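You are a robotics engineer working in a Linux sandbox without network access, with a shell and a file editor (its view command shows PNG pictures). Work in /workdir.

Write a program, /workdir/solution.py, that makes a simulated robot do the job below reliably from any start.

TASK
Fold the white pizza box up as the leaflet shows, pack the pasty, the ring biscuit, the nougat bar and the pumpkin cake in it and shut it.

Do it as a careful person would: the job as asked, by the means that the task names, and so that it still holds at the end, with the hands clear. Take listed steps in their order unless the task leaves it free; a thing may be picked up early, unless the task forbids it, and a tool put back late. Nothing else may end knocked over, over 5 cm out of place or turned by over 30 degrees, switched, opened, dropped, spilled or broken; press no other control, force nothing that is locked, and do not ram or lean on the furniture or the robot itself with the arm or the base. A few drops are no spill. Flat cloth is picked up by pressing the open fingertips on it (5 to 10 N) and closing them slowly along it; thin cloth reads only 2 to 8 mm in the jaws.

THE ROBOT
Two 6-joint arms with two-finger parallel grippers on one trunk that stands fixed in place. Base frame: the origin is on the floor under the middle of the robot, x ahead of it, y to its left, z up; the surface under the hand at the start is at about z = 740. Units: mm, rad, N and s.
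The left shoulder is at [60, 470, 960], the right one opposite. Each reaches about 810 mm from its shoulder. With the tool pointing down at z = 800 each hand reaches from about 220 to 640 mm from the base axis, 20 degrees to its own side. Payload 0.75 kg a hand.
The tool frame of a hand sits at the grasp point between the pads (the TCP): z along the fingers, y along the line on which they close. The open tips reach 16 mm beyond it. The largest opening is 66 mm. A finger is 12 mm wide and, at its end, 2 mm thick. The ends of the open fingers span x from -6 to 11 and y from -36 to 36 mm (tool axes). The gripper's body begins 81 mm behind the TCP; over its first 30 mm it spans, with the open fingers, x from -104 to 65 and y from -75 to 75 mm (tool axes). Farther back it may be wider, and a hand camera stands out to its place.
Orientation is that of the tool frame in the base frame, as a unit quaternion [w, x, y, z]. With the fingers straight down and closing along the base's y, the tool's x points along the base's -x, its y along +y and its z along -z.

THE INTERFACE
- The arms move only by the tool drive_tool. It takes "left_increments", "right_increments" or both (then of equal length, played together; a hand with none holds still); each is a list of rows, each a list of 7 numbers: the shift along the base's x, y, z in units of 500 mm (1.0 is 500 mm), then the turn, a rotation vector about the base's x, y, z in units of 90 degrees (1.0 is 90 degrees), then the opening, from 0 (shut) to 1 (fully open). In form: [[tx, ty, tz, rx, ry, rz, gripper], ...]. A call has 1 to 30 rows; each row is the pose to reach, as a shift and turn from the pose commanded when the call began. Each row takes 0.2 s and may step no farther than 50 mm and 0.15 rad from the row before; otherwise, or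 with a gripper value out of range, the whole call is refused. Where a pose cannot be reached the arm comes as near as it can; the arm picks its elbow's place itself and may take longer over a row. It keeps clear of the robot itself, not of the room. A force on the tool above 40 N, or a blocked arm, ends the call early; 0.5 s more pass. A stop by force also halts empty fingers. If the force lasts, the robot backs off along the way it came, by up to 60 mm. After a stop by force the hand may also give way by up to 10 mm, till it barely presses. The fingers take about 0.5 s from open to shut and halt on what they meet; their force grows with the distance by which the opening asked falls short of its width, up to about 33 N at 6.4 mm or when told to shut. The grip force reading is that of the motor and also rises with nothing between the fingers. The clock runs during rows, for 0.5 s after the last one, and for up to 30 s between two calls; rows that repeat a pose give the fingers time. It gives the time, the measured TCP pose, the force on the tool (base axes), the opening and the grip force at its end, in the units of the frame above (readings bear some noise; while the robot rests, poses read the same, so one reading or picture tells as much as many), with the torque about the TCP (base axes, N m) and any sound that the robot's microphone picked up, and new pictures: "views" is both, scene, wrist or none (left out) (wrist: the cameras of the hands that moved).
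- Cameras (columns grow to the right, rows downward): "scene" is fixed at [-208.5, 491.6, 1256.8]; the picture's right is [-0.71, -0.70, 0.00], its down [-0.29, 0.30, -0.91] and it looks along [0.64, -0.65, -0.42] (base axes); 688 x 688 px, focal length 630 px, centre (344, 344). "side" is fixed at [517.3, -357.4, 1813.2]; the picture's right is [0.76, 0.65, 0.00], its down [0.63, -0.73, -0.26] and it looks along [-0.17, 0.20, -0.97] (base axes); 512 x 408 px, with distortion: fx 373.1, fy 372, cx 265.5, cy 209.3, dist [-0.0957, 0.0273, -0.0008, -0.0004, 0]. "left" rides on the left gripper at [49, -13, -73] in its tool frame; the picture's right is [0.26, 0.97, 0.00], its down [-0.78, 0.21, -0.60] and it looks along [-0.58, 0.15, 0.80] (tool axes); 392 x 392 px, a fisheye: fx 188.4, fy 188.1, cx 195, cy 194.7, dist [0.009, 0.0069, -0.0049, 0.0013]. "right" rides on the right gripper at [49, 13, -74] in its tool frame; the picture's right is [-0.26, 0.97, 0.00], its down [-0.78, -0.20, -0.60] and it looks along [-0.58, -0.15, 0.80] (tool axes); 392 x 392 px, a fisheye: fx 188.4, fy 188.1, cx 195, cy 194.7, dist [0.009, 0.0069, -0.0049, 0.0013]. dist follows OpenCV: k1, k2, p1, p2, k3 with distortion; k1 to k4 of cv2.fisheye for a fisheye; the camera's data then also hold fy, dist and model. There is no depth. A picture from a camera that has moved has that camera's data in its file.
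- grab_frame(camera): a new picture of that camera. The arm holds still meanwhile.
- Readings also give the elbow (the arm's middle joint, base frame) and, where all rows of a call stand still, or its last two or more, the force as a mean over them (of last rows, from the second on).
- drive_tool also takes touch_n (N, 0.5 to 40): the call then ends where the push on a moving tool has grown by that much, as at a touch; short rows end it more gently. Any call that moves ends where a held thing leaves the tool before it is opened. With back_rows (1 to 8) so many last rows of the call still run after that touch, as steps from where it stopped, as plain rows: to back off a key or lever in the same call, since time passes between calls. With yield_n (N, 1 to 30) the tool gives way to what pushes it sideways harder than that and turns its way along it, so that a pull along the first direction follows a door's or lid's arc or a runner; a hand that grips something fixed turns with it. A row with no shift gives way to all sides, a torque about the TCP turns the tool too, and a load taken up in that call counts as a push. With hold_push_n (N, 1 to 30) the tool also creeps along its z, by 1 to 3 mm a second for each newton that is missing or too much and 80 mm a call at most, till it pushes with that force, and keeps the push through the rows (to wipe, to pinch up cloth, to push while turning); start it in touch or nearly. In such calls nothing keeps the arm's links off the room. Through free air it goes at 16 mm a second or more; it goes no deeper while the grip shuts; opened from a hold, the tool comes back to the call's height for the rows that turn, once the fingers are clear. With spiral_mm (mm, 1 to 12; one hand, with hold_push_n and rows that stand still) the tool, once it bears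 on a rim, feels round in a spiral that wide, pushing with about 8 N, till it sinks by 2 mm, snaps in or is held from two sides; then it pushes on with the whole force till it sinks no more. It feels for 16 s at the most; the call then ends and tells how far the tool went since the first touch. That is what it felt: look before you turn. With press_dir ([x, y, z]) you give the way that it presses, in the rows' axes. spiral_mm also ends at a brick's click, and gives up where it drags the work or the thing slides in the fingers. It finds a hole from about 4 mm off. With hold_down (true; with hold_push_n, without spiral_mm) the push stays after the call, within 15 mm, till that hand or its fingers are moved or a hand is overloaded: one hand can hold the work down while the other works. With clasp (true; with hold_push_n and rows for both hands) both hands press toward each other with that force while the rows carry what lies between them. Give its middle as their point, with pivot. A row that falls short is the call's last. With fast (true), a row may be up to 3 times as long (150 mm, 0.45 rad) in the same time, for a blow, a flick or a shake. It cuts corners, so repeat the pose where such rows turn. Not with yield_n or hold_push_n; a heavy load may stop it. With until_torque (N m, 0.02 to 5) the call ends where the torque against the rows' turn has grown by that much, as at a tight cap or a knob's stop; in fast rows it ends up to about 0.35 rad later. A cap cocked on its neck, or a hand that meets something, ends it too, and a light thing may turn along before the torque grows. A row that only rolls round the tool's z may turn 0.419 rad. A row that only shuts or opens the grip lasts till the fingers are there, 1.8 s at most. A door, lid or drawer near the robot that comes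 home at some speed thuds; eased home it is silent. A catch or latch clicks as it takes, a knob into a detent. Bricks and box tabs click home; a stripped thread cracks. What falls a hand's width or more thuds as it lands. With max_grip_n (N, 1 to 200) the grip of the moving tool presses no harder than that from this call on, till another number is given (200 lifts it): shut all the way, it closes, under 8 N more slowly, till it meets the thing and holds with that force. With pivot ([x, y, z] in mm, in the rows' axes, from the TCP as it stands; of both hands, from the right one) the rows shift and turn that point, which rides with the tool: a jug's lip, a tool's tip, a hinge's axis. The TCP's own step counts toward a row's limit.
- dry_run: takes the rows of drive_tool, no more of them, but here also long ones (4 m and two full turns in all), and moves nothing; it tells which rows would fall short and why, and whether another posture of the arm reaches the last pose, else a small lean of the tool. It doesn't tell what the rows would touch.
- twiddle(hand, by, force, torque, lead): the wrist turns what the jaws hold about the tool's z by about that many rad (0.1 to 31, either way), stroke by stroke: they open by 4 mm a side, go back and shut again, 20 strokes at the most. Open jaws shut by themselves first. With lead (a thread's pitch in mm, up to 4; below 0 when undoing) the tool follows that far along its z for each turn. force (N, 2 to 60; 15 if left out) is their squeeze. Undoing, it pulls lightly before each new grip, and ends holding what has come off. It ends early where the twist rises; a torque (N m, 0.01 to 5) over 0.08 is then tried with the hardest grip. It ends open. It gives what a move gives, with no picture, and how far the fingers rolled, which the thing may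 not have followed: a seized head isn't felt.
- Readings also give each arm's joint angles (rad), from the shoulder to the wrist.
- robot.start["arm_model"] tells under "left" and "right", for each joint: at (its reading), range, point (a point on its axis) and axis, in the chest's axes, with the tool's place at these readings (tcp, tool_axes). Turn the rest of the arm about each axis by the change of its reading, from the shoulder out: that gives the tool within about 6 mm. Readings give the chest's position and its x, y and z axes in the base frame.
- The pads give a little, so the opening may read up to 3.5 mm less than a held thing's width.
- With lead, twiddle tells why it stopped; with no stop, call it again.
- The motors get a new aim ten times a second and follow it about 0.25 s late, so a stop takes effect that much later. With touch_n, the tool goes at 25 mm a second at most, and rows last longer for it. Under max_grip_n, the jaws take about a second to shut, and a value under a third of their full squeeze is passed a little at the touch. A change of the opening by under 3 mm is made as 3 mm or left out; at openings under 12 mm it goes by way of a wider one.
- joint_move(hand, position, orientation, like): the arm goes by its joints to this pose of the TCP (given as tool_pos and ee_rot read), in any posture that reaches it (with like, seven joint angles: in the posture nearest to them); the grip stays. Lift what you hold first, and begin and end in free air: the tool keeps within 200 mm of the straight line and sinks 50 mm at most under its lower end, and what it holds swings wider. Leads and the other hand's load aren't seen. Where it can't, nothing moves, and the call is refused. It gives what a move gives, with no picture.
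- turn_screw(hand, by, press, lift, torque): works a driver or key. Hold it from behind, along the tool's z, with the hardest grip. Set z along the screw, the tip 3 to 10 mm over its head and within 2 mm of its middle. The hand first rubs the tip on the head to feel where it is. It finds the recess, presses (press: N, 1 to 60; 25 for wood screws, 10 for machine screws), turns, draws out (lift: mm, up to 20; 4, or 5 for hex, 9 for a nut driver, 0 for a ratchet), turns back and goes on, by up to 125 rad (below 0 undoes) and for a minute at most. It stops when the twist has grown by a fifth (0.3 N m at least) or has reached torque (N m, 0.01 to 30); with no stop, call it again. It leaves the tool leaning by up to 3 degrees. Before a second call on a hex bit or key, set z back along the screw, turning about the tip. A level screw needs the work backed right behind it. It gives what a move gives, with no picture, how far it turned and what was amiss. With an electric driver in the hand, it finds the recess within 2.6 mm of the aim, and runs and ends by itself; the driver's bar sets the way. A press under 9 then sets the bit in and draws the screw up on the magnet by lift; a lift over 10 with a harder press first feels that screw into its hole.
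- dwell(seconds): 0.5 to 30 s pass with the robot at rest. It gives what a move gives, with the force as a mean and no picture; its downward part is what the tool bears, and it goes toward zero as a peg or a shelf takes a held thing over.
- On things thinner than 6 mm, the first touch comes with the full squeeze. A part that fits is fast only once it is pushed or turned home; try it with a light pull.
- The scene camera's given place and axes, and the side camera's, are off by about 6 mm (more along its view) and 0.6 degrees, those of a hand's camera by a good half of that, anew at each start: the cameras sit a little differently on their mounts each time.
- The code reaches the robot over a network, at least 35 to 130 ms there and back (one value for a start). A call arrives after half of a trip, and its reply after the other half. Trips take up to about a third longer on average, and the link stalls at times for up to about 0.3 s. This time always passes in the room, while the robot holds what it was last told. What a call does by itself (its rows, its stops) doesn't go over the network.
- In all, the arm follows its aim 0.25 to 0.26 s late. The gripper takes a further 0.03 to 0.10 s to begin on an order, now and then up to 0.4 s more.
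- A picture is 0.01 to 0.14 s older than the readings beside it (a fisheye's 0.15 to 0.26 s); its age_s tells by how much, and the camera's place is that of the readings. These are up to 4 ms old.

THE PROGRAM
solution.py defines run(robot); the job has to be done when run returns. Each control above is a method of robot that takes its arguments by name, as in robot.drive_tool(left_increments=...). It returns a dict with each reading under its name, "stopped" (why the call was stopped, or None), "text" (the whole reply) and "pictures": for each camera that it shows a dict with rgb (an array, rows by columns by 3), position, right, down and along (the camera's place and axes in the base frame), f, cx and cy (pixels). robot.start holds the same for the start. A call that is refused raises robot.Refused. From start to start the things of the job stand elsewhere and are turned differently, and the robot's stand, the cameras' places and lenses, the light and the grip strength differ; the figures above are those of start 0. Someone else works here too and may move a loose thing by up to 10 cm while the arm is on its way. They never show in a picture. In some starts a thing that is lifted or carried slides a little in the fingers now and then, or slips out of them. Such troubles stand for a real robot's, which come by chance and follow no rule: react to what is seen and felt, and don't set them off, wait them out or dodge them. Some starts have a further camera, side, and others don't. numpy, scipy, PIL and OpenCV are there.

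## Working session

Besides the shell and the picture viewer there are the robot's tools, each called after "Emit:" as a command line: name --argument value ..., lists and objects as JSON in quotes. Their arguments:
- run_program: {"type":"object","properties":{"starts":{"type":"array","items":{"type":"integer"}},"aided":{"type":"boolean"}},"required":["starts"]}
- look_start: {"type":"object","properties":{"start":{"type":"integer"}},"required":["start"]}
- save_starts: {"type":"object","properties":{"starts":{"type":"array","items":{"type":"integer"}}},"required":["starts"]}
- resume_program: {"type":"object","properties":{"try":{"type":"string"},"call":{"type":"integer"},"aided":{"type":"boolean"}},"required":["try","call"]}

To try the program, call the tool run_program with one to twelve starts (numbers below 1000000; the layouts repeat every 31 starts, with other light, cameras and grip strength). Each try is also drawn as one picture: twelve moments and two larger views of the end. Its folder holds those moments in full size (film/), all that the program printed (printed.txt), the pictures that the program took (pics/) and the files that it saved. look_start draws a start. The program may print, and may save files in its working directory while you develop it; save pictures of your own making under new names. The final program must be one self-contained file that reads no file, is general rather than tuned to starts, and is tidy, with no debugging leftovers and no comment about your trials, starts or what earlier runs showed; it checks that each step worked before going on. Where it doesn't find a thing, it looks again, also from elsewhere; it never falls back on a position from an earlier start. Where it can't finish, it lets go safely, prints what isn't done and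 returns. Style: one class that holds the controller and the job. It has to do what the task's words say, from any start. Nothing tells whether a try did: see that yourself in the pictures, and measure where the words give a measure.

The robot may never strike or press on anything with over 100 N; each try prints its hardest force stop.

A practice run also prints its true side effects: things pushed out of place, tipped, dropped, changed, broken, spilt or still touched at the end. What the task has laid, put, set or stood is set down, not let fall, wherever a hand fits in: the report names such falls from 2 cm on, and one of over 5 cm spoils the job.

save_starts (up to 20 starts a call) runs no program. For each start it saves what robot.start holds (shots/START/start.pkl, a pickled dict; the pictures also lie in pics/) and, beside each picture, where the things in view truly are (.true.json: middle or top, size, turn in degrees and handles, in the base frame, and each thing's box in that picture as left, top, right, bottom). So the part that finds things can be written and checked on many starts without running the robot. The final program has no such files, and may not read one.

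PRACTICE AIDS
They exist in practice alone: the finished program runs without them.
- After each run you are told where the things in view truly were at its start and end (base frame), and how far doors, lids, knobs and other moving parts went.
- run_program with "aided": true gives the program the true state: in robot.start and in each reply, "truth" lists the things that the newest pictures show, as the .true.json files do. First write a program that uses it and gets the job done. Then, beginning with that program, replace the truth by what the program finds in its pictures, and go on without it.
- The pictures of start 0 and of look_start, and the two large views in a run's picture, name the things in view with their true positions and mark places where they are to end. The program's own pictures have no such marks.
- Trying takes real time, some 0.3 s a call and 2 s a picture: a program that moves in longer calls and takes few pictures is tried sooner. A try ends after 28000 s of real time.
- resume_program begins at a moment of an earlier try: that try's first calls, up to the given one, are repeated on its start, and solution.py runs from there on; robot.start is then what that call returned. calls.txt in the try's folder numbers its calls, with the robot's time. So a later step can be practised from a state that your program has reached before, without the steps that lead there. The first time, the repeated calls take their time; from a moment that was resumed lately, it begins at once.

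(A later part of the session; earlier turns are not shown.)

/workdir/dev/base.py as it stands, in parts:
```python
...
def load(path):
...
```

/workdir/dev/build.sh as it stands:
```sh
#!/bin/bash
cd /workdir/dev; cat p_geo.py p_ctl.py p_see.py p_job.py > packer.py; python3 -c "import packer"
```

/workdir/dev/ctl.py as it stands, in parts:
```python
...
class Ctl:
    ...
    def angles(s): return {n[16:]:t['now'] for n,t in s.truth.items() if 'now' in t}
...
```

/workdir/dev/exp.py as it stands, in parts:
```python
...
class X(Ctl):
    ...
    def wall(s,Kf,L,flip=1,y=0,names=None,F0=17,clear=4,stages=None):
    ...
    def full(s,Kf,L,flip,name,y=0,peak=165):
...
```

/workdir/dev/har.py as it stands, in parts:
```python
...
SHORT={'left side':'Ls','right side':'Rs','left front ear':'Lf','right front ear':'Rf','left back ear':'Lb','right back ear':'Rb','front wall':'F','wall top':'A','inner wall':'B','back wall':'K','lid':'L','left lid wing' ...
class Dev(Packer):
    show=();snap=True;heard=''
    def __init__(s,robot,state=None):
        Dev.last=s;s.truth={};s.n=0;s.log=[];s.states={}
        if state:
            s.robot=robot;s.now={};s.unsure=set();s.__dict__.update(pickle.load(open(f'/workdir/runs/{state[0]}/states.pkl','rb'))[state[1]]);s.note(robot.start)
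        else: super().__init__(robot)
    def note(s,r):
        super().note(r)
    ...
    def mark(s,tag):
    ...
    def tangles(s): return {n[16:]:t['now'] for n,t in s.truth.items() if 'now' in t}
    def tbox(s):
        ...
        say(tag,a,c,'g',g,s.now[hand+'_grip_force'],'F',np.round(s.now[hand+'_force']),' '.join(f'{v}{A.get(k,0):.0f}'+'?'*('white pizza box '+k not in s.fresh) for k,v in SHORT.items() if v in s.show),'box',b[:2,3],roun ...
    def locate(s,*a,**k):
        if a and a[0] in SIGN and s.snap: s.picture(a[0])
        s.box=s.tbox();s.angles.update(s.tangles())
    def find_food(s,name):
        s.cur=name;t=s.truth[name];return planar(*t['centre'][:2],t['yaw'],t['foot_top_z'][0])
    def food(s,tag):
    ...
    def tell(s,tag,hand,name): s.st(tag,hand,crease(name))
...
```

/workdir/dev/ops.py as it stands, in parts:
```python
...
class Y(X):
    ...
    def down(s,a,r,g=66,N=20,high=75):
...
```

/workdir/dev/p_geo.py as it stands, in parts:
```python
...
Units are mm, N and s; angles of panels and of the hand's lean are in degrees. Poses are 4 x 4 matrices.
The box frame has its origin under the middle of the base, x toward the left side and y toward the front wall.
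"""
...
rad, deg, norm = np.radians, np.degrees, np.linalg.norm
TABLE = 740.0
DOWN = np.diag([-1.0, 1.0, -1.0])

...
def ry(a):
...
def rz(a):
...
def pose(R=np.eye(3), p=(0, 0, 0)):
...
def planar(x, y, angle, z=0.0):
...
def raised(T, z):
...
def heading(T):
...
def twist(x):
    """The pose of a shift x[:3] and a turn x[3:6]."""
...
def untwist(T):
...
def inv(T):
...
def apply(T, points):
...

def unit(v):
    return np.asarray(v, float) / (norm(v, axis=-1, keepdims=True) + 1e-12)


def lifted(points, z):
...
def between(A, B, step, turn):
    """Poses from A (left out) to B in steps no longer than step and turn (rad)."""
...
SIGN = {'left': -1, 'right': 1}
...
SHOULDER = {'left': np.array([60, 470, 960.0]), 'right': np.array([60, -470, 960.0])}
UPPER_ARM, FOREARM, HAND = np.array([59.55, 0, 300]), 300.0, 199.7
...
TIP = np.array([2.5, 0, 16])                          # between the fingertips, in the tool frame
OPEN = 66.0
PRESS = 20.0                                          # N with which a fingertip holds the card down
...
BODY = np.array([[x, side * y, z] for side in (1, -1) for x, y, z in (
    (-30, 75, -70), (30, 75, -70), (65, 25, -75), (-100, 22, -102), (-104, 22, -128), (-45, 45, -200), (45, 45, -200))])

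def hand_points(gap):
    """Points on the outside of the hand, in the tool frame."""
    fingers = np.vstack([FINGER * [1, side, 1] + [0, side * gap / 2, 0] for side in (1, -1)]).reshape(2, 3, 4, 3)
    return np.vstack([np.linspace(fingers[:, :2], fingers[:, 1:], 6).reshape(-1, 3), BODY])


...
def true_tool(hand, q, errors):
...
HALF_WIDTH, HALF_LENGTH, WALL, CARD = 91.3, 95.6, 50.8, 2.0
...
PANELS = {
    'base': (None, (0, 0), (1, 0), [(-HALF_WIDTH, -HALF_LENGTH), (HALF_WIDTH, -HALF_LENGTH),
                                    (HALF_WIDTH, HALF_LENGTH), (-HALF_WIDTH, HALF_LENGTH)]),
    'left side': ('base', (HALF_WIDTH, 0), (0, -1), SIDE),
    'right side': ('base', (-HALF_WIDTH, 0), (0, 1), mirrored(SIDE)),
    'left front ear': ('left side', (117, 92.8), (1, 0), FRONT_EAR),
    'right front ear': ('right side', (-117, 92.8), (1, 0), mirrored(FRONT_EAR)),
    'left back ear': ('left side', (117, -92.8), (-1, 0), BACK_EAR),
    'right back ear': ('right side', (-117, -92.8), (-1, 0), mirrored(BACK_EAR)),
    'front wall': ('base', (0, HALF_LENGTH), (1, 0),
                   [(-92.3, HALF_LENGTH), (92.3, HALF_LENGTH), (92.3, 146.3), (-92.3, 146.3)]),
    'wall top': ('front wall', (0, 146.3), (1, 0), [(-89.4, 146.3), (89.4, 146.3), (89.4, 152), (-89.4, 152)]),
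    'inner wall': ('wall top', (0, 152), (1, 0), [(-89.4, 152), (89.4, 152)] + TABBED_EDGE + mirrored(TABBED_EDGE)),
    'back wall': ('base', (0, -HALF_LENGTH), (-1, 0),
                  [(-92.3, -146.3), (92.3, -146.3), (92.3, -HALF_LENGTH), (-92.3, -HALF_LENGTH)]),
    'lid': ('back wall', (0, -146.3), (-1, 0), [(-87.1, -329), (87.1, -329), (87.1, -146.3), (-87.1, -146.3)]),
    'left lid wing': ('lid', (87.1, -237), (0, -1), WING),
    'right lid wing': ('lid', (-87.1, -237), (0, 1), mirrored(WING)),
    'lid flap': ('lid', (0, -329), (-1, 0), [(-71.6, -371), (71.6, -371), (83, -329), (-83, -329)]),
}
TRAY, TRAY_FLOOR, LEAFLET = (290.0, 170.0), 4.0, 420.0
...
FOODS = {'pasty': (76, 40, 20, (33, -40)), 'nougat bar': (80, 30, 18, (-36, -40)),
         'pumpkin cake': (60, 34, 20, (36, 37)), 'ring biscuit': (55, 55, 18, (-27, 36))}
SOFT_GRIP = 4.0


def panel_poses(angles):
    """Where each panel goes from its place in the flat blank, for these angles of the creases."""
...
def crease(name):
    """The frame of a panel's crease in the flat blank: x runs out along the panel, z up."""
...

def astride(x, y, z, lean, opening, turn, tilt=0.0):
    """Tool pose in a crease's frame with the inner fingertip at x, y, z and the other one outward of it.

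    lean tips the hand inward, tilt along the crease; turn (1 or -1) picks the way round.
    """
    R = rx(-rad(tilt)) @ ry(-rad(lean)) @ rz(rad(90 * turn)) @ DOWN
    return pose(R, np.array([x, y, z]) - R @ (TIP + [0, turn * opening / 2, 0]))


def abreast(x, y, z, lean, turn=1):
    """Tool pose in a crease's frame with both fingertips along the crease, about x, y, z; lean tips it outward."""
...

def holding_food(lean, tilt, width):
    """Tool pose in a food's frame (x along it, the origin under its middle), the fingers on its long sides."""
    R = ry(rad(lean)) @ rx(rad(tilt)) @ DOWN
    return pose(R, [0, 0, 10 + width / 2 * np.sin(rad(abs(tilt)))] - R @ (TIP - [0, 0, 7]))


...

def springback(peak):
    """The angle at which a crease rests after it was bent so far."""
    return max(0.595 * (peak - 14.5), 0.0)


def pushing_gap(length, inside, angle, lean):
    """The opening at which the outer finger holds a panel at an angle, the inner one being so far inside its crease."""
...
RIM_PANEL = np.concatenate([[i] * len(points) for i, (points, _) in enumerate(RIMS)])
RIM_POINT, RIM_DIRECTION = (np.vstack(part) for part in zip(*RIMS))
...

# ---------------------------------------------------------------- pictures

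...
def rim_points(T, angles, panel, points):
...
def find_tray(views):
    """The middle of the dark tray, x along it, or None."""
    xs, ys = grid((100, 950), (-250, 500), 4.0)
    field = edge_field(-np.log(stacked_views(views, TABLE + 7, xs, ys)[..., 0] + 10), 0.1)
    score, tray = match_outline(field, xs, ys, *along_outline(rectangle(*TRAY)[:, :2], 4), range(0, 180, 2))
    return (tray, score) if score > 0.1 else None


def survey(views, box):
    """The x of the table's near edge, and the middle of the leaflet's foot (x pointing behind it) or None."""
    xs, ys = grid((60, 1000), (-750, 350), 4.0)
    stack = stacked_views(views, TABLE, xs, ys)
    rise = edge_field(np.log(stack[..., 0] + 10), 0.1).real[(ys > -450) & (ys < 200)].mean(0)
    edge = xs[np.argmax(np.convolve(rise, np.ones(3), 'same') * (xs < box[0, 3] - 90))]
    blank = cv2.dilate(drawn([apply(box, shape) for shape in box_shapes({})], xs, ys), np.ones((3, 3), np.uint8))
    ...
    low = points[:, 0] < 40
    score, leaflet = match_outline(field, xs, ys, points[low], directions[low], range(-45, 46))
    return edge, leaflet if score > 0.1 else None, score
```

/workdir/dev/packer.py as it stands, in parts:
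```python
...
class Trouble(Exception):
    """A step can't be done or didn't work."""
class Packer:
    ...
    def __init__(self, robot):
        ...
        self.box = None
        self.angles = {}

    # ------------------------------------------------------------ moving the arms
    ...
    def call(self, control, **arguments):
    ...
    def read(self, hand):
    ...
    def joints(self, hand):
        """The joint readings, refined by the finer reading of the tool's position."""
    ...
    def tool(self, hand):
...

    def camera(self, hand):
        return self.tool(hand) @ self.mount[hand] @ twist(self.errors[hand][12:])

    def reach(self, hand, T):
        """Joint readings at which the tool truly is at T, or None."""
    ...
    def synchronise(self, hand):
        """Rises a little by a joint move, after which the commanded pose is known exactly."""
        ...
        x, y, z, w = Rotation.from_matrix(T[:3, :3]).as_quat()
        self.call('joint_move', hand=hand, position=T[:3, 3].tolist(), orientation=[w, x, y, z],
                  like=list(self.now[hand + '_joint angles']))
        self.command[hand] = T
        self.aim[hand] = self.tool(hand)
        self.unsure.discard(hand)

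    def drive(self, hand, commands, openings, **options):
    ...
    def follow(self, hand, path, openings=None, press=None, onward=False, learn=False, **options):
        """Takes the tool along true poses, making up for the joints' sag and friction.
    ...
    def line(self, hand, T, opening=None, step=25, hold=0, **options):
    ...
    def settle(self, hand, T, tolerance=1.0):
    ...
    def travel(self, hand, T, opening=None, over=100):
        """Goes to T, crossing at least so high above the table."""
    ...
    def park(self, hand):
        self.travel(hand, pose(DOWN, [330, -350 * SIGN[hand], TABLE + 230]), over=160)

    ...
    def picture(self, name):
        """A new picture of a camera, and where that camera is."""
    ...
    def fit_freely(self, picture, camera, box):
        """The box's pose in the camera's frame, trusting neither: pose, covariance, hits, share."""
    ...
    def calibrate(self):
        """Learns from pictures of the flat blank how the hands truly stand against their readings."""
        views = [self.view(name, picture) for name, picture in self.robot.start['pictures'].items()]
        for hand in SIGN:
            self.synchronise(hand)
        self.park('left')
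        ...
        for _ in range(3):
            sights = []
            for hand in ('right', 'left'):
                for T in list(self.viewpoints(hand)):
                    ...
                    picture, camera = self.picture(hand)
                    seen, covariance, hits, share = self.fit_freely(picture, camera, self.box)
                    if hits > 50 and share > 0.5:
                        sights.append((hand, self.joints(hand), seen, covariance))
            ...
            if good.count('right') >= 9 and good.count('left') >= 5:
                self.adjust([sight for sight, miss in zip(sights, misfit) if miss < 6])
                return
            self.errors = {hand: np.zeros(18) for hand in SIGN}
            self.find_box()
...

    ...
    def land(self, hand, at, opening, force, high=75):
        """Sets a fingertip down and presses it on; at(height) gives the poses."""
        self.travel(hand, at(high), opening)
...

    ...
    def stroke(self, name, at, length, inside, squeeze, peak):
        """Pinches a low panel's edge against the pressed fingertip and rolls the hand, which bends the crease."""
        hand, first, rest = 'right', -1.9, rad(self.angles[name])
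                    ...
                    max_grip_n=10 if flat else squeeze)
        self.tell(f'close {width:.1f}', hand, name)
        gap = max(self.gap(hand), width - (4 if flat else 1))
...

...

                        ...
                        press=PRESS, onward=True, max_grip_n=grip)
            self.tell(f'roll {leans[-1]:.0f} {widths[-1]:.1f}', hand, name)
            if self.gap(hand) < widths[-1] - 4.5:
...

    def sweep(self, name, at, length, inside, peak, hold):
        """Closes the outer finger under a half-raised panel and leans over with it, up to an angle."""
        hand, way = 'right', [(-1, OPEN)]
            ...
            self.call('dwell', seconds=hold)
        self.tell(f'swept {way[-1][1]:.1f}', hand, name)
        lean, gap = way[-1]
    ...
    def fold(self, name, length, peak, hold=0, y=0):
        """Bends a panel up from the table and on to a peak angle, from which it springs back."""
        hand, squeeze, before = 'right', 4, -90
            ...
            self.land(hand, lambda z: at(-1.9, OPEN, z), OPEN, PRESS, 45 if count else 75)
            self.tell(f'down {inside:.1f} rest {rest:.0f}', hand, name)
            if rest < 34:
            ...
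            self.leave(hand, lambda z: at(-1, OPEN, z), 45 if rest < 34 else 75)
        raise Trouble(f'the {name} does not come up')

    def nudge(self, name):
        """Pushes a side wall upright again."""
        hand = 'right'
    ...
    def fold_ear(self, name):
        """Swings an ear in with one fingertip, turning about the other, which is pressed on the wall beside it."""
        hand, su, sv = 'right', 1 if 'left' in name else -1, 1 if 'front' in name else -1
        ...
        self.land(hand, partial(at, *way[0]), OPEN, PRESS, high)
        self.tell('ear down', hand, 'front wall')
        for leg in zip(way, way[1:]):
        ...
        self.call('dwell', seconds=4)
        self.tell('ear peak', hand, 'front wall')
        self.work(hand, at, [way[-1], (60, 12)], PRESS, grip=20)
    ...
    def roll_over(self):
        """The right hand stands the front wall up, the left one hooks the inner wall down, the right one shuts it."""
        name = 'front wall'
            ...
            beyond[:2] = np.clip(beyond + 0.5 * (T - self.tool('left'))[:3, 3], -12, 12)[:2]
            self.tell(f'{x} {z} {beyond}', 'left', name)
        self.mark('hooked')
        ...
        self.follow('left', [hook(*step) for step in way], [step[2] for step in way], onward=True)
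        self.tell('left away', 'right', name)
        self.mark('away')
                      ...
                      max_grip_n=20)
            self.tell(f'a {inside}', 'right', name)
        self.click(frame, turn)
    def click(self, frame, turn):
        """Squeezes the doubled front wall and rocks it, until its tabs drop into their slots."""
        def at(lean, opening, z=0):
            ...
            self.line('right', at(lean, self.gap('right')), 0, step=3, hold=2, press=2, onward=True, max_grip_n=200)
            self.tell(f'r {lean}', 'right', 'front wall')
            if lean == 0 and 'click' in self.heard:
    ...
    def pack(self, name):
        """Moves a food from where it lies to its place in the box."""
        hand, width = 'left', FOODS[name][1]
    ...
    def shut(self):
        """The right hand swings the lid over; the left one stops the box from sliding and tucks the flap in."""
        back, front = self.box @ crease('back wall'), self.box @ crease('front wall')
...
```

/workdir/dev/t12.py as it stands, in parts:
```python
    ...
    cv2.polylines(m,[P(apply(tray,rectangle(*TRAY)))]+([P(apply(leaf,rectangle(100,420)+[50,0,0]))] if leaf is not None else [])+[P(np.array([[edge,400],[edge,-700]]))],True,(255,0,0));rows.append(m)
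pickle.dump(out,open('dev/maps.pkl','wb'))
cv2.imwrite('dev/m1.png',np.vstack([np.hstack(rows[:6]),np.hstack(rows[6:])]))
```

```bash
cd /workdir; cp dev/p_job.py dev/old_job.py; python3 - <<'E'
s=open('dev/p_geo.py').read()
a=s.index("def astride(");b=s.index("def springback(")
poses=s[a:b];s=s[:a]+s[b:]
a=poses.index("def holding_food(")
new=poses[:a]+'''def straddling(name, inside, turn, lean, opening, z=0):
    """One fingertip on the card so far inside a crease, the other one outward of it."""
    return crease(name) @ astride(-inside, 0, CARD + z, lean, opening, turn)


def at_ear(name, turn, swing, opening, z=0, out=0):
    """One fingertip on the flat wall beside an ear, the other one swung round it toward the base."""
    right, back = 1 - 2 * ('right' in name), 1 - 2 * ('back' in name)
    frame = planar(right * (37.3 + out + 0.25 * max(z - 6, 0)), back * 132.8, 90 - right * (90 + back * swing))
    return frame @ astride(0, 0, CARD + z, 3.5, opening, turn)


def caging(inside, lean, opening, z=0):
    """The right hand astride the front wall, toward its far end."""
    return crease('front wall') @ astride(-inside, -45, CARD + z, lean, opening, -1)


def hooking(x, z, opening):
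    """The left hand astride the front wall, toward its near end, leaning away from the right one."""
    return crease('front wall') @ astride(x, 50, z, -30, opening, 1, 15)


def pinching(name, angle, turn, z=0):
    """The fingers on both faces of a standing wall."""
    middle = 3 if name == 'front wall' else 0
    return crease(name) @ pose(ry(-rad(angle))) @ pose(ry(np.pi / 2), [26 + z, 0, middle]) @ astride(0, 0, 0, 0, 0, turn)


def holding_side(z=0):
    """The left hand on the near side wall, leaning toward the front."""
    return crease('front wall') @ abreast(-62 + 0.6 * z, HALF_WIDTH, 28 + z, 38)


def holding_wing(angle, z=0):
    """The right hand on the near wing, close to the lid's crease, with the back wall raised by an angle."""
    T = crease('back wall') @ abreast(0, 0, 0, -np.interp(angle, [0, 10, 20, 45, 85], [0, 3, 8, 25, 46]))
    T[:3, 3] = apply(panel_poses({'back wall': angle})['lid'], [-87.1, -192, 26]) - z * T[:3, 2]
    return T


def behind_lid(turn, x, z, lean=-45):
    """The right hand behind the box, its upper fingertip leading."""
    return crease('back wall') @ astride(x, 0, z, lean, OPEN, turn)


def before_wall(x, z, lean=45):
    """The left hand in front of the box, its fingertips side by side."""
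    return crease('front wall') @ abreast(x, 0, z, lean)


def on_flap(gape, bend, off=3, out=24):
    """The left fingertips on the outside of the flap, with the lid still open by so many degrees."""
    flap = panel_poses({'back wall': 90, 'lid': 90 - gape, 'lid flap': bend})['lid flap'] @ crease('lid flap')
    x, _, z = apply(inv(crease('front wall')) @ flap, [out, 0, -off])
    return before_wall(x, z)


def holding_food(lean):
    """Tool pose in a food's frame (x along it, the origin under its middle), the fingers on its long sides."""
    R = ry(rad(lean)) @ DOWN
    return pose(R, [0, 0, 10.5] - R @ (TIP - [0, 0, 7]))


def laying(name, lean):
    """The poses in which the hand, so leaning, can lay a food in its place without touching the walls."""
    _, width, _, place = FOODS[name]
    poses = [planar(*place, angle, CARD) @ holding_food(lean) for angle in (90, -90)]
    points = [apply(T, hand_points(width + 4)) for T in poses]
    return [T for T, p in zip(poses, points) if np.abs(p[p[:, 2] < WALL + 3, :2]).max() < 88]


'''
a=s.index("# ---------------------------------------------------------------- pictures")
s=s[:a]+'''# ---------------------------------------------------------------- hand poses at the box

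'''+new+s[a:]
s=s.replace("SOFT_GRIP = 4.0\n","SOFT_GRIP = 3.5\nHOME = (400, -200, 3)                                 # where the box stands best for both arms\n")
s=s.replace("DOWN = np.diag","PLATFORM_FRONT, PLATFORM_TOP = 165.0, 833.0\nDOWN = np.diag")
s=s.replace("    return (tray, score) if score > 0.1 else None","    return tray if score > 0.12 else None").replace("leaflet if score > 0.1 else None, score","leaflet if score > 0.2 else None")
s=s.replace('''

def unit(v):''','''

def apply_all(poses, points):
    """The points as each of several poses places them."""
    return points @ poses[:, :3, :3].transpose(0, 2, 1) + poses[:, None, :3, 3]


def unit(v):''',1)
open('dev/p_geo.py','w').write(s)

s=open('dev/p_ctl.py').read()
s=s.replace("        self.angles = {}\n","""        self.angles = {}                                  # of the creases that were worked on
        self.doubt = {}                                   # by how much these may be off
        self.edge, self.leaflet, self.trays = 0, None, []
""")
s=s.replace("""        self.call('joint_move', hand=hand, position=T[:3, 3].tolist(), orientation=[w, x, y, z],
                  like=list(self.now[hand + '_joint angles']))
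""","""        try:
            self.call('joint_move', hand=hand, position=T[:3, 3].tolist(), orientation=[w, x, y, z],
                      like=list(self.now[hand + '_joint angles']))
        except self.robot.Refused:
            return
""")
s=s.replace("TABLE + 230]), over=160)","TABLE + 250]), over=160)")
open('dev/p_ctl.py','w').write(s)

s=open('dev/p_see.py').read()
s=s.replace('''            sights = []
            for hand''','''            sights, pictures = [], []
            for hand''')
s=s.replace('''                    seen, covariance, hits, share = self.fit_freely(picture, camera, self.box)
''','''                    pictures.append((picture, hand, self.joints(hand)))
                    seen, covariance, hits, share = self.fit_freely(picture, camera, self.box)
''')
s=s.replace('''miss < 6])
                return
''','''miss < 6])
                return [(picture, self.camera(hand, q)) for picture, hand, q in pictures]
''')
s=s.replace('''how the hands truly stand against their readings."""''','''how the hands truly stand against their readings.

        Returns those pictures, each with its camera's pose.
        """''')
s+='''
    def look_round(self, views):
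        """Finds the table's edge, the leaflet and the tray."""
        self.edge, self.leaflet = survey(views, self.box)
        self.trays = [self.seek_tray(views)]
        self.park('left')

    def seek_tray(self, views):
        views = list(views)
        for height in (220, 290):
            for x, y, turn in ((330, 140, 0), (470, 200, 0), (440, 120, -60)):
                self.travel('left', pose(rz(rad(turn)) @ DOWN, [x - height + 220, y, TABLE + height]), OPEN)
                views.append(self.picture('left'))
            tray = find_tray(views)
            if tray is not None:
                return tray
        raise Trouble('the tray is not to be seen')

    # ------------------------------------------------------------ keeping track of the box

    def expect(self, name, angle, doubt):
        self.angles[name], self.doubt[name] = angle, doubt

    def overviews(self, focus):
        """Poses from which the right hand looks down on a point of the box, the handiest first."""
        here, poses = self.tool('right'), []
        over = 260 if self.angles.get('back wall', 0) > 10 else 175
        for turn in (0, 90, 180, -90):
            T = self.box @ planar(*focus, turn, over) @ pose(DOWN)
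            T[0, 3] = max(T[0, 3], 260)
            for _ in range(8):
                if self.reach('right', T) is not None:
                    poses.append(T)
                    break
                T[:2, 3] += 15 * unit((SHOULDER['right'] - T[:3, 3])[:2])
        return sorted(poses, key=lambda T: abs(self.reach('right', T)[5] - self.joints('right')[5]))
'''
open('dev/p_see.py','w').write(s)
s=open('dev/p_ctl.py').read()
s=s.replace('''    def camera(self, hand):
        return self.tool(hand) @ self.mount[hand] @ twist(self.errors[hand][12:])''','''    def camera(self, hand, q=None):
        errors = self.errors[hand]
        return true_tool(hand, self.joints(hand) if q is None else q, errors) @ self.mount[hand] @ twist(errors[12:])''')
open('dev/p_ctl.py','w').write(s)
E
cat > dev/p_plan.py <<'E'

    # ------------------------------------------------------------ finding room for the work

    def clearance(self, points):
        """How far points (last but one axis) keep from the leaflet, which leans back, and from the tray."""
        room = np.full(points.shape[:-1], np.inf)
        if self.leaflet is not None:
            x, y, z = np.moveaxis(apply(inv(self.leaflet), points), -1, 0)
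            room = np.maximum(0.45 * z - x, np.abs(y) - LEAFLET / 2)
        for tray in self.trays:
            beyond = np.abs(apply(inv(tray), points)) - [TRAY[0] / 2, TRAY[1] / 2, 14]
            room = np.minimum(room, beyond.max(-1))
        return room.min(-1)

    def room_for_box(self, boxes):
        """The room that the box has at each of these places."""
        rim = rim_points(np.eye(4), self.angles, RIM_PANEL, lifted(RIM_POINT, 1))[::7]
        points = apply_all(boxes, rim)
        bearing = apply_all(boxes, lifted([[-90, 90], [-90, -320]], 0))[..., 0].min(1) - self.edge + 25
        platform = np.where(rim[:, 2] > 15, points[..., 0] - PLATFORM_FRONT - 18, np.inf).min(1)
        return np.minimum.reduce([self.clearance(points) - 6, bearing, platform])

    def room_for_hand(self, hand, boxes, poses):
        """The room and reach that a hand has for poses in the box's frame, at each of these places of the box."""
        outline = np.vstack([apply(T, hand_points(OPEN, 2)) for T in poses])
        points = apply_all(boxes, outline)
        wrists = apply_all(boxes, np.array([T[:3, 3] - HAND * T[:3, 2] for T in poses]))
        platform = np.where(points[..., 2] < PLATFORM_TOP + 22, points[..., 0] - PLATFORM_FRONT - 26, np.inf).min(1)
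        return np.minimum.reduce([self.clearance(points) - 6, platform, 588 - norm(wrists - SHOULDER[hand], axis=2).max(1)])

    def best_way(self, hand, box, ways):
        """Of several lists of poses in the box's frame, the one that suits a hand best: its room and its key."""
        best = (-np.inf, -np.inf, None)
        for key, poses in ways.items():
            strain = self.strain(hand, [box @ T for T in poses])
            if np.isfinite(strain):
                room = self.room_for_hand(hand, box[None], poses)[0]
                best = max(best, (min(room, 12) - strain, room, key), key=lambda item: item[0])
        return best[1:]

    def make_room(self, focus, **work):
        """Finds the box and, if need be, slides it to where the hands can work at it.

        work gives for each hand its ways of doing the work, each a list of poses. Returns the right hand's best way.
        """
        for count in range(4):
            self.locate(focus)
            room = min(self.best_way(hand, self.box, ways)[0] for hand, ways in work.items())
            if room > -3 * count or not self.move_box(work, room) and room > -12:
                return self.best_way('right', self.box, work['right'])[1] if 'right' in work else None
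        raise Trouble('there is no room to work at the box')

    def move_box(self, work, present):
        """Slides the box to a better place for this work. Returns whether there was one."""
        walls = [name for name in ('front wall', 'left side', 'right side') if self.angles.get(name, 0) > 65]
        here = np.array([*self.box[:2, 3], heading(self.box)])
        places = np.array(list(product(range(270, 531, 10), range(-340, 21, 12), range(-30, 31, 5) if walls else here[2:])))
        boxes = np.array([planar(*place, TABLE) for place in places])
        room = np.minimum.reduce([self.room_for_box(boxes)] + [
            np.max([self.room_for_hand(hand, boxes, poses) for poses in ways.values()], 0) for hand, ways in work.items()])
        worth = np.minimum(room, 14) - 0.05 * norm((places - HOME) * [1, 1, 4], axis=1)
        tightest = min(self.room_for_box(self.box[None])[0], 0) - 5
        for i in np.argsort(-worth)[:300]:
            way = [self.box] + between(self.box, boxes[i], 14, 0.04)
            if (room[i] < present + 3 or self.room_for_box(np.array(way)).min() < tightest
                    or any(self.best_way(hand, boxes[i], ways)[1] is None for hand, ways in work.items())):
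                continue
            moves = [inv(self.box) @ box for box in way[::3] + way[-1:]]
            grips = {(name, turn): pinching(name, self.angles[name], turn) for name in walls for turn in (1, -1)}
            grips = grips or {(None, turn): straddling('front wall', 155, turn, 0, 60) for turn in (1, -1)}
            margin, key = self.best_way('right', self.box, {key: [M @ T for M in moves] for key, T in grips.items()})
            if margin > -5:
                self.say(f'move {here.round()} -> {places[i]} room {present:.0f} -> {room[i]:.0f} by {key}')
                self.slide(way, *key)
                return True
        return False

    def slide(self, way, wall, turn):
        """Takes the box along a way: by a wall or, while it is flat, with the fingertips pressed on its base."""
        hand, start = 'right', self.box
        if wall:
            def at(box, z=0):
                return box @ pinching(wall, self.angles[wall], turn, z)

            self.travel(hand, at(start, 55), 28)
            self.line(hand, at(start), 28, learn=True)
            self.line(hand, at(start), 0, hold=3, onward=True, max_grip_n=16)
            self.follow(hand, [at(box) for box in way + way[-1:]])
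            self.line(hand, at(way[-1]), 28, hold=2, onward=True)
        else:
            def at(box, z=0):
                return box @ straddling('front wall', 155, turn, 0, 60, z)

            self.land(hand, partial(at, start), 60, 12)
            self.follow(hand, [at(box) for box in way + way[-1:]], press=12)
        self.box = way[-1]
        self.leave(hand, partial(at, self.box), 55)
E
python3 - <<'E'
s=open('/workdir/dev/p_geo.py').read()
s=s.replace('''def hand_points(gap):''','''def hand_points(gap, count=6):''').replace("np.linspace(fingers[:, :2], fingers[:, 1:], 6).reshape(-1, 3), BODY])","np.linspace(fingers[:, :2], fingers[:, 1:], count, endpoint=False).reshape(-1, 3), BODY])")
open('/workdir/dev/p_geo.py','w').write(s)
E
cat > dev/p_job.py <<'E'

    # ------------------------------------------------------------ working at a crease

    def land(self, hand, at, opening, force, high=75):
        """Sets a fingertip down and presses it on; at(height) gives the poses."""
        self.travel(hand, at(high), opening)
        self.line(hand, at(7), opening, step=18, learn=True)
        self.settle(hand, at(6))
        self.follow(hand, [at(z) for z in (3, 0, -1.5, -1.5, 0, 0)], press=np.array([0, 0, 0, 0, 0.6, 1]) * force)

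    def leave(self, hand, at, high=75):
        self.follow(hand, [at(2), at(4), at(6)] + between(at(6), at(high), 25, 0.1))
        if hand in self.unsure:
            self.synchronise(hand)

    def work(self, at, way, force=PRESS, grip=15, pace=1.0):
        """Takes the right hand through (lean, opening) pairs with one fingertip pressed on; at gives the poses."""
        steps = [way[0]]
        for a, b in zip(way, way[1:]):
            n = int(np.abs(np.subtract(a, b)).max() / 4.5 / pace) + 1
            steps += list(np.linspace(a, b, n + 1)[1:])
        path = [at(*step) for step in steps[1:] + steps[-1:]]
        self.follow('right', path, [step[1] for step in steps], press=force, max_grip_n=grip)

    def on_box(self, poses, *fixed, **options):
        """The function poses, with its first arguments fixed and its results taken from the box to the base frame."""
        return lambda *rest: self.box @ poses(*fixed, *rest, **options)

    def stroke(self, name, at, length, inside, squeeze, peak):
        """Pinches a low panel's edge against the pressed fingertip and rolls the hand, which bends the crease."""
        hand, first, rest = 'right', -1.9, rad(max(self.angles[name], 0))
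        flat = rest < rad(4)
        height, out = length * np.sin(rest), length * np.cos(rest)
        width = inside + out + height * np.tan(rad(first - 6))
        self.follow(hand, [at(first, width)] * 6, [width - (7 if flat else 3)] * 6, press=PRESS, onward=True,
                    max_grip_n=10 if flat else squeeze)
        self.tell(f'close {width:.1f}', hand, name)
        gap = max(self.gap(hand), width - (4 if flat else 1))
        inside = max(inside + gap + 0.7 - width, 2)
        ahead = 0 if flat else np.arctan2(height, inside + out) - rad(first)

        def span(lean):
            a = ahead + rad(lean)
            return (inside * np.cos(a) + np.sqrt(length**2 - (inside * np.sin(a)) ** 2)) * np.cos(ahead)

        top = min(48, deg(np.arctan2(length * np.sin(rad(peak)), inside + length * np.cos(rad(peak))) - ahead) - 6)
        parts = [(np.linspace(first, top, 17)[1:], squeeze)]
        if flat:
            parts = [(first + np.cumsum([0.4, 0.4, 0.5, 0.5, 0.7, 0.9, 1.1, 1.3, 1.5, 1.5, 1.5, 1.7, 2]), 10),
                     (np.arange(14, 49, 2.0), squeeze)]
        for leans, grip in parts:
            widths = gap + span(leans) - span(first)
            self.follow(hand, [at(*step) for step in zip(leans, widths)], [widths[-1] - (6 if flat else 4)] * len(leans),
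                        press=PRESS, onward=True, max_grip_n=grip)
            self.tell(f'roll {leans[-1]:.0f} {widths[-1]:.1f}', hand, name)
            if self.gap(hand) < widths[-1] - 4.5:
                break
        self.work(at, [(leans[-1], self.gap(hand)), (max(leans[-1] - 14, 0), min(self.gap(hand) + 9, OPEN)), (-1, OPEN)])
        self.expect(name, deg(rest) + 15, 18)

    def sweep(self, name, at, length, inside, peak, hold):
        """Closes the outer finger under a half-raised panel and leans over with it, up to an angle."""
        way = [(-1, OPEN)]
        for angle in np.linspace(self.angles[name], peak, 8):
            lean = np.interp(angle, [64, 103, 145, 172], [-1, 38, 38, 20])
            way.append((lean, min(pushing_gap(length, inside, angle, lean), OPEN)))
        self.work(at, way, grip=10)
        if hold:
            self.call('dwell', seconds=hold)
        self.tell(f'swept {way[-1][1]:.1f}', 'right', name)
        self.work(at, [way[-1], (np.interp(peak, [72, 111], [-1, 34]), min(way[-1][1] + 18, OPEN)), (-1, OPEN)])
        self.expect(name, max(self.angles[name], springback(peak)), 15)

    def fold(self, name, length, peak, hold=0):
        """Bends a panel up from the table and on to a peak angle, from which it springs back."""
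        squeeze, before, focus = 4, -90, apply(crease(name), [-45, 0, 0])[:2]
        ways = {turn: [straddling(name, inside, turn, lean, opening) for inside, lean, opening in (
            (62 - length, -2, OPEN), (62 - length, 48, 50), (min(length - 2, 45), 38, 29))] for turn in (1, -1)}
        for _ in range(12):
            turn = self.make_room(focus, right=ways)
            rest = self.angles.setdefault(name, 0.0)
            if rest > springback(peak) - 3:
                return
            squeeze, before = squeeze + (rest < before + 3), rest
            inside = min(62 - length * np.cos(rad(rest)), length - 2, 45)
            enough = peak <= 115 + inside or inside > length - 7
            at = self.on_box(straddling, name, inside, turn)
            self.land('right', partial(at, -1.9, OPEN), OPEN, PRESS)
            self.tell(f'down {inside:.1f} rest {rest:.0f}', 'right', name)
            if rest < 34:
                self.stroke(name, at, length, inside, squeeze, peak)
            else:
                self.sweep(name, at, length, inside, peak if enough else 115 + inside, hold * enough)
            self.leave('right', partial(at, -1, OPEN))
        raise Trouble(f'the {name} does not come up')

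    def nudge(self, name):
        """Pushes a side wall upright again."""
        ways = {turn: [straddling(name, 32, turn, lean, 50) for lean in (-2, 32)] for turn in (1, -1)}
        at = self.on_box(straddling, name, 32, self.make_room((0, 0), right=ways))
        self.land('right', partial(at, -1, OPEN), OPEN, PRESS)
        self.sweep(name, at, WALL, 32, 97, 2)
        self.leave('right', partial(at, -1, OPEN))
        self.expect(name, 82, 8)

    def swing_ear(self, name, way):
        """Swings an ear in with one fingertip, turning about the other, which is pressed on the wall beside it."""
        ways = {turn: [at_ear(name, turn, *step) for step in way] for turn in (1, -1)}
        turn = self.make_room(apply(crease(name), [0, 0, 0])[:2] * [0.3, 0.8], right=ways)
        at, splay, high = self.on_box(at_ear, name, turn), -self.angles.get(name, 0) - 4, 75
        if splay > 0:
            wide, high = self.on_box(at_ear, name, turn, out=min(8 + 0.6 * splay, 30)), 7
            self.land('right', partial(wide, *way[0]), OPEN, PRESS)
            self.work(wide, [way[0], (-5, 8), way[0]], grip=20)
            self.follow('right', [wide(*way[0], z) for z in (2, 4, 7)])
        self.land('right', partial(at, *way[0]), way[0][1], PRESS, high)
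        self.tell('ear down', 'right', 'front wall')
        for leg in zip(way, way[1:]):
            self.work(at, leg, grip=20, pace=0.8)
        self.call('dwell', seconds=4)
        self.tell('ear peak', 'right', 'front wall')
        self.work(at, [way[-1], (60, 12)], grip=20)
        self.leave('right', partial(at, 60, 12))
        self.expect(name, 87, 20)

    def roll_over(self):
        """The right hand stands the front wall up, the left one hooks the inner wall down, the right one shuts it."""
        name = 'front wall'
        self.make_room((0, 50), right={0: [caging(32, -1, OPEN), caging(32, 45, 56), caging(4, 0, 6)]},
                       left={0: [hooking(-48, 84, OPEN), hooking(-48, 42, OPEN), hooking(-23, 14, 29)]})
        start = min(67 - 51.7 * np.cos(rad(self.angles[name])), 32)
        cage, hook = self.on_box(caging), self.on_box(hooking)

        def holding(lean, angle=89, inside=start):
            return lean, min(pushing_gap(51.7, inside, angle, lean), OPEN)

        self.land('right', lambda z: cage(start - np.clip(0.3 * (z - 8), 0, 10), -1, OPEN, z), OPEN, PRESS, high=100)
        self.tell('down', 'right', name)
        self.work(partial(cage, start), [(-1, OPEN), holding(0, 60), holding(8, 70), holding(22, 80), holding(35, 88),
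                                         holding(45)], grip=10)
        self.tell('held', 'right', name)
        self.travel('left', hook(-30, 120, OPEN), OPEN, over=130)
        self.line('left', hook(-48, 84, OPEN), learn=True)
        self.settle('left', hook(-48, 80, OPEN))
        beyond = np.zeros(3)
        for x, z, opening, force in ((-48, 64, 66, 0), (-48, 52, 66, 4), (-48, 46, 66, 9), (-48, 42, 66, 13),
                                     (-48, 38, 64, 16), (-47, 33, 60, 17), (-43, 27, 53, 13), (-37, 22, 45, 8),
                                     (-30, 18, 37, 6), (-25, 15, 31, 5), (-23, 14, 29, 4)):
            T = hook(x, z, opening)
            self.line('left', pose(p=beyond) @ T, opening, step=5, hold=1, press=force, onward=True, max_grip_n=20)
            beyond[:2] = np.clip(beyond + 0.5 * (T - self.tool('left'))[:3, 3], -12, 12)[:2]
            self.tell(f'{x} {z} {beyond}', 'left', name)
        steps = [(inside, *holding(45, 89, inside)) for inside in (start, 33, 35, 36)]
        self.follow('right', [cage(*step) for step in steps], [step[2] for step in steps], press=4, onward=True)
        self.work(partial(cage, 36), [holding(lean, 89, 36) for lean in (45, 30, 15, 0)], 10)
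        self.tell('upright', 'right', name)
        steps = ((-27, 18, 40), (-30, 26, 46), (-28, 36, 52), (-24, 48, 54), (-18, 64, 54), (-8, 90, 54), (20, 140, 54))
        self.follow('left', [hook(*step) for step in steps], [step[2] for step in steps], onward=True)
        self.park('left')
        self.tell('left away', 'right', name)
        for inside in (29, 23, 18, 14):
            self.line('right', cage(inside, 0, inside + 1.5), inside + 1.5, step=3, hold=1, press=4, onward=True,
                      max_grip_n=20)
            self.tell(f'a {inside}', 'right', name)
        self.click(cage)

    def click(self, cage):
        """Squeezes the doubled front wall and rocks it, until its tabs drop into their slots."""
        self.heard = ''
        for lean in (0, -3, -6, 0, 5, 10, 0, -6, 0, 5, 10, 0):
            gap = self.gap('right')
            T = cage(gap * np.cos(rad(lean)) - 2, lean, gap, max(-gap * np.sin(rad(lean)), 0))
            self.line('right', T, 0, step=3, hold=2, press=2, onward=True, max_grip_n=200)
            self.tell(f'r {lean}', 'right', 'front wall')
            if lean == 0 and 'click' in self.heard:
                break
        self.line('right', cage(17, 0, 30, 1), 30, hold=2, onward=True)
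        self.leave('right', partial(cage, 17, 0, 30))
        for name in PANELS:
            if name in ('front wall', 'wall top', 'inner wall') or 'side' in name or 'front ear' in name:
                self.expect(name, 89, 3)
        if 'click' not in self.heard:
            raise Trouble('the tabs of the inner wall did not click')

    def raise_back(self):
        """Lifts the lid by a wing, which bends the back wall up, while the left hand holds the box down."""
        self.make_room((0, -60), right={0: [holding_wing(0), holding_wing(85)]}, left={0: [holding_side()]})
        wing, side = self.on_box(holding_wing), self.on_box(holding_side)
        self.travel('right', wing(0, 55), 34)
        self.travel('left', side(60), 34, over=130)
        for hand, T, grip in (('left', side(), 20), ('right', wing(0), 18)):
            self.line(hand, T, 34, learn=True)
            self.settle(hand, T)
            self.line(hand, T, 0, hold=3, onward=True, max_grip_n=grip)
        self.follow('left', [side()] * 3, press=[4, 8, 12], onward=True)
        for angle in (10, 20, 32, 45, 60, 75, 85):
            self.line('right', wing(angle), onward=True, step=4)
            self.tell(f'{angle}', 'right', 'back wall')
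        self.call('dwell', seconds=3)
        self.follow('right', [wing(angle) for angle in range(85, 49, -5)], onward=True)
        self.line('right', wing(50), 34, hold=2, onward=True)
        self.leave('right', partial(wing, 50), 60)
        self.follow('left', [side()] * 3, press=[8, 4, 0], onward=True)
        self.line('left', side(), 34, hold=2, onward=True)
        self.leave('left', side, 60)
        self.park('left')
        self.expect('back wall', 26, 15)
        self.expect('lid', 10, 15)

    # ------------------------------------------------------------ packing

    def plan_grasp(self, name, food):
        """Poses, as upright as can be, in which the left hand takes a food and lays it in its place; or None."""
        length, width, _, _ = FOODS[name]
        for lean in (0, 10, -10, 16, -16, 21, -21, 26, -26, 30, -30):
            takes = [food @ planar(0, 0, a) @ holding_food(lean) for a in range(0, 360, 180 if length > width else 20)]
            takes, lays = ([T for T in poses if np.isfinite(self.strain('left', [T, raised(T, 62)]))]
                           for poses in (takes, [self.box @ T for T in laying(name, lean)]))
            if takes and lays:
                return min(product(takes, lays), key=lambda pair: self.strain('left', pair))
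        return None

    def pack(self, name):
        """Moves a food from where it lies to its place in the box."""
        hand, width = 'left', FOODS[name][1]
        wide = min(width + 18, OPEN)
        take, lay = self.plan_grasp(name, self.find_food(name))
        self.travel(hand, raised(take, 50), wide)
        self.picture(hand)
        self.line(hand, raised(take, 22), learn=True)
        self.settle(hand, raised(take, 20))
        self.line(hand, take, step=8, learn=True)
        self.line(hand, take, 0, hold=6, onward=True, max_grip_n=SOFT_GRIP)
        self.food(f'{name} gripped')
        lay = raised(lay, (self.tool(hand) - take)[2, 3])
        self.travel(hand, raised(lay, 60), over=72)
        self.picture(hand)
        self.food('over')
        self.line(hand, raised(lay, 8), step=12, learn=True)
        self.line(hand, raised(lay, -1), step=3, onward=True)
        self.line(hand, raised(lay, -1), self.gap(hand) + 8, hold=2, onward=True)
        self.follow(hand, [raised(lay, z) for z in (3, 10, 25, 45, 62)], onward=True)
        self.picture(hand)
        self.food('left')

    def pack_all(self):
        ways = {lean: [T for name in FOODS for T in laying(name, lean)[-1:]] for lean in (16, 21, 26)}
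        self.make_room((0, 0), left=ways)
        self.park('right')
        for name in sorted(FOODS, key=lambda name: norm(self.find_food(name)[:3, 3] - SHOULDER['left'])):
            self.pack(name)
        self.park('left')

    # ------------------------------------------------------------ shutting

    def shut(self):
        """The right hand swings the lid over; the left one stops the box from sliding and tucks the flap in."""
        way = [(250, 85), (225, 90), (205, 100), (185, 112), (165, 125), (140, 140), (115, 152), (95, 160), (75, 166),
               (62, 135), (48, 100), (34, 72), (24, 72), (14, 72), (6, 72), (0, 72)]
        ways = {turn: [behind_lid(turn, *step) for step in ((265, 170), (250, 85), (-43, 72))] for turn in (1, -1)}
        turn = self.make_room((0, 0), right=ways, left={0: [before_wall(4, 36, 40), on_flap(28, 55), on_flap(21, 107)]})
        behind, before, flap = self.on_box(behind_lid, turn), self.on_box(before_wall), self.on_box(on_flap)
        self.travel('right', behind(265, 170), OPEN, over=250)
        self.travel('left', before(16, 70, 40), 60)
        self.line('left', before(14, 40, 40))
        self.line('left', before(4, 36, 40), learn=True)
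        self.line('right', behind(*way[0]))
        self.follow('right', [behind(*step) for step in way[1:]], onward=True)
        self.line('right', behind(-43, 72), step=3, onward=True, hold=1)
        self.tell('swung', 'right', 'back wall')
        self.follow('left', [before(*step) for step in ((15, 45), (28, 70), (32, 100), (28, 130), (12, 145))]
                    + [flap(28, 55, 10)], [40] * 6, onward=True)
        self.settle('left', flap(28, 55, 10))
        self.follow('left', [flap(*step) for step in ((28, 58), (27, 65), (26, 72), (24.5, 80), (23, 88), (22, 96),
                                                      (21, 103), (21, 107))], onward=True)
        self.tell('bent', 'left', 'front wall')
        for gape in (18, 15, 12, 9):
            self.line('right', behind(-45, 52 + 46 * np.tan(rad(gape))), step=2, onward=True, hold=1)
            if gape > 9:
                self.line('left', flap(gape, 107, 3, 22), step=4, onward=True, hold=1)
            self.tell(f'{gape}', 'left', 'front wall')
        self.follow('left', [before(*step) for step in ((-7, 68), (0, 70), (10, 75), (25, 85))], onward=True)
        for lean, z, force in ((-38, 57, 2), (-30, 53, 5), (-30, 52, 10)):
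            self.line('right', behind(2 - OPEN * np.cos(rad(lean)), z, lean), step=3, onward=True, hold=2, press=force)
        self.tell('pressed', 'right', 'back wall')
        self.follow('right', [behind(-55 + 0.5 * z, 53 + z, -30) for z in (0, 2, 4, 7, 10, 20, 40, 60, 90, 120)], onward=True)
        self.park('left')
        for name in ('back wall', 'lid', 'lid flap'):
            self.expect(name, 90, 10)

    # ------------------------------------------------------------ the job

    def steps(self):
        """The steps of the job in their order, each with its name."""
        sides = ('left side', 'right side')
        for side in sides:
            yield f'folding the {side} up', partial(self.fold, side, WALL, 139, 8)
        for ear in ('left front ear', 'left back ear', 'right back ear', 'right front ear'):
            yield f'folding the {ear} in', partial(self.swing_ear, ear, EAR_SWING)
        yield 'creasing the top of the front wall', partial(self.fold, 'wall top', 55.1, 155, 5)
        for side in sides:
            yield f'standing the {side} upright', partial(self.nudge, side)
        yield 'folding the front wall up', partial(self.fold, 'front wall', 51.7, 86, 3)
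        yield 'rolling the inner wall over', self.roll_over
        for ear in ('left back ear', 'right back ear'):
            yield f'pressing the {ear} in', partial(self.swing_ear, ear, EAR_PRESS)
        for wing in ('left lid wing', 'right lid wing'):
            yield f'folding the {wing} in', partial(self.fold, wing, 43.9, 168, 4)
        yield 'folding the lid flap in', partial(self.fold, 'lid flap', 42, 125)
        yield 'raising the back wall', self.raise_back
        yield 'packing', self.pack_all
        yield 'shutting the lid', self.shut
E
python3 - <<'E'
s=open('/workdir/dev/p_geo.py').read()
s=s.replace('''# ---------------------------------------------------------------- hand poses at the box

''','''# ---------------------------------------------------------------- hand poses at the box

# Swing and opening with which the hand folds an ear in, and with which it bends it on toward its side wall.
EAR_SWING = ((-5, 66), (-20, 48), (-12, 24), (30, 14), (70, 22), (74, 45), (72, 64))
EAR_PRESS = ((0, 30), (30, 22), (70, 24), (72, 45), (68, 62))


''')
open('/workdir/dev/p_geo.py','w').write(s)
s=open('/workdir/dev/har.py').read()
a=s.index("    def locate(");b=s.index("    def find_food(")
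s=s[:a]+'''    def say(s,*a): say(*a)
    def gauge(s):
        G=s.tbox()@inv(s.box)
        for k in SIGN: s.errors[k][6:12]=untwist(G@twist(s.errors[k][6:12]));s.aim[k]=s.tool(k)
        s.box=s.tbox();s.trays=[G@t for t in s.trays];s.leaflet=None if s.leaflet is None else G@s.leaflet;s.edge+=apply(G,[s.edge,-200,TABLE])[0]-s.edge
    def locate(s,focus=None):
        fresh=set()
        if focus is not None:
            for T in s.overviews(focus)[:2]:
                s.travel('right',T,OPEN);s.picture('right');s.log[-1].update(focus=focus,doubt=dict(s.doubt));fresh|=set(s.fresh)
            for e in s.log[-2:]: e.update(truth=dict(s.truth),fresh=fresh,tbox=s.tbox())
        s.box=s.tbox();s.angles.update({k:v for k,v in s.tangles().items() if ('white pizza box '+k in fresh or focus is None) and (abs(v)>.5 or k in s.angles)})
        s.doubt={k:3 for k in s.angles}
    def go(s,first='',last=None):
        on=not first
        for name,f in s.steps():
            on=on or first in name
            if on:
                s.show=SHOW(name);say('==',name);f();s.mark(name)
                if last and last in name: return
'''+s[b:]
s=s.replace("class Dev(Packer):","""def SHOW(n):
    for k,v in(('side',('Ls','Rs','Lf','Lb','Rf','Rb')),('ear',('Ls','Rs','Lf','Lb','Rf','Rb')),('top',('F','A','B')),('front wall',('F','A','B','Ls','Rs','Lf','Rf')),('inner',('F','A','B','Ls','Rs','Lf','Rf'))):
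        if k in n: return v
    return ('K','L','P','Lw','Rw')
class Dev(Packer):""")
open('/workdir/dev/har.py','w').write(s)
E
sed -i 's/cat p_geo.py p_ctl.py p_see.py p_job.py/cat p_geo.py p_ctl.py p_see.py p_plan.py p_job.py/' dev/build.sh; dev/build.sh
cat > dev/t14.py <<'E'
import sys,pickle,time; sys.path.insert(0,'/workdir/dev')
from packer import *
M=pickle.load(open('dev/maps.pkl','rb'))
class Done(Exception): pass
class S(Packer):
    def __init__(s,m):
        s.box,s.edge,s.leaflet,t=m;s.trays=[t];s.angles={};s.doubt={};s.errors={h:np.zeros(18) for h in SIGN};s.out=[]
    def locate(s,f): pass
    def say(s,t): pass
    def slide(s,way,wall,turn): s.box=way[-1];s.out.append(f'>{s.box[0,3]:.0f},{s.box[1,3]:.0f},{heading(s.box):.0f}{(wall or "d")[0]}')
    def make_room(s,f,**w):
        try: super().make_room(f,**w)
        except Trouble: s.out.append('FAIL')
        s.out.append(f'{min(s.best_way(h,s.box,x)[0] for h,x in w.items()):.0f}');raise Done
after=[{'left side':80},{'right side':80},{'left front ear':87},{'left back ear':87},{'right back ear':87},{'right front ear':87},{'wall top':87},{},{},{'front wall':50},{'front wall':89,'inner wall':90,'left side':89,'right side':89},{},{},{'left lid wing':95},{'right lid wing':95},{'lid flap':60},{'back wall':26,'lid':10},{},{}]
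tags='Ls Rs Lf Lb Rb Rf A nL nR F roll pL pR Lw Rw P K pack shut'.split()
for k,m in M.items():
    s=S(m);t=time.time();s.find_food=None
    for (n,f),a,g in zip(s.steps(),after,tags):
        s.out.append(g+':')
        try: f()
        except Done: pass
        s.angles.update(a)
    print(k,' '.join(s.out).replace(': ',':'),f'{time.time()-t:.0f}s')
E
python3 dev/t14.py
```

```text
0 Ls:40 Rs:>400,-292,0l 18 Lf:11 Lb:63 Rb:67 Rf:67 A:50 nL:11 nR:47 F:63 roll:>380,-196,-5r 16 pL:87 pR:54 Lw:61 Rw:>400,-196,5r 48 P:79 K:30 pack:FAIL -inf shut:41 8s
11 Ls:34 Rs:>390,-280,0l 8 Lf:29 Lb:54 Rb:57 Rf:53 A:22 nL:12 nR:37 F:41 roll:>400,-232,0r 15 pL:46 pR:87 Lw:>380,-196,0r 23 Rw:9 P:102 K:23 pack:FAIL -inf shut:27 8s
13 Ls:>410,-196,17d 28 Rs:27 Lf:32 Lb:115 Rb:116 Rf:36 A:51 nL:56 nR:54 F:83 roll:>400,-196,0r 23 pL:171 pR:87 Lw:137 Rw:29 P:146 K:31 pack:FAIL -inf shut:38 7s
17 Ls:>340,-184,-6d 15 Rs:>370,-340,30l -0 Lf:72 Lb:>380,-208,-5r 19 Rb:38 Rf:58 A:32 nL:1 nR:25 F:61 roll:16 pL:27 pR:54 Lw:46 Rw:>370,-196,5f 18 P:34 K:4 pack:FAIL -inf shut:41 9s
20 Ls:83 Rs:2 Lf:16 Lb:115 Rb:16 Rf:56 A:4 nL:103 nR:30 F:52 roll:47 pL:118 pR:33 Lw:69 Rw:>400,-196,5r 48 P:154 K:30 pack:>310,20,-5l 6 shut:14 2s
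23 Ls:5 Rs:42 Lf:>400,-196,5r 22 Lb:155 Rb:77 Rf:50 A:22 nL:71 nR:45 F:56 roll:12 pL:160 pR:96 Lw:>400,-196,0r 130 Rw:29 P:146 K:31 pack:FAIL -inf shut:38 7s
24 Ls:75 Rs:9 Lf:>400,-196,5l 22 Lb:36 Rb:77 Rf:58 A:29 nL:55 nR:45 F:69 roll:12 pL:51 pR:96 Lw:>400,-196,-0r 41 Rw:29 P:69 K:31 pack:FAIL -inf shut:38 8s
27 Ls:78 Rs:15 Lf:17 Lb:129 Rb:30 Rf:60 A:7 nL:99 nR:42 F:55 roll:29 pL:134 pR:47 Lw:84 Rw:>400,-196,5r 48 P:148 K:30 pack:FAIL -inf shut:50 7s
29 Ls:>400,-196,19d 36 Rs:18 Lf:40 Lb:121 Rb:110 Rf:23 A:60 nL:63 nR:45 F:92 roll:>400,-196,0r 23 pL:171 pR:87 Lw:136 Rw:29 P:146 K:31 pack:FAIL -inf shut:38 7s
3 Ls:>410,-280,20d 70 Rs:28 Lf:21 Lb:131 Rb:123 Rf:31 A:60 nL:98 nR:55 F:64 roll:>420,-220,-0r 17 pL:161 pR:107 Lw:>400,-196,-0r 137 Rw:29 P:146 K:31 pack:FAIL -inf shut:25 8s
30 Ls:70 Rs:>400,-256,-10l 16 Lf:48 Lb:66 Rb:45 Rf:40 A:19 nL:48 nR:44 F:50 roll:>390,-232,-5r 14 pL:79 pR:64 Lw:15 Rw:>400,-196,-0r 29 P:62 K:31 pack:FAIL -inf shut:38 8s
7 Ls:83 Rs:>400,-244,5l 16 Lf:15 Lb:71 Rb:77 Rf:58 A:67 nL:55 nR:45 F:76 roll:2 pL:80 pR:96 Lw:24 Rw:48 P:104 K:>400,-196,5f 30 pack:>310,20,-5l 6 shut:17 3s
```

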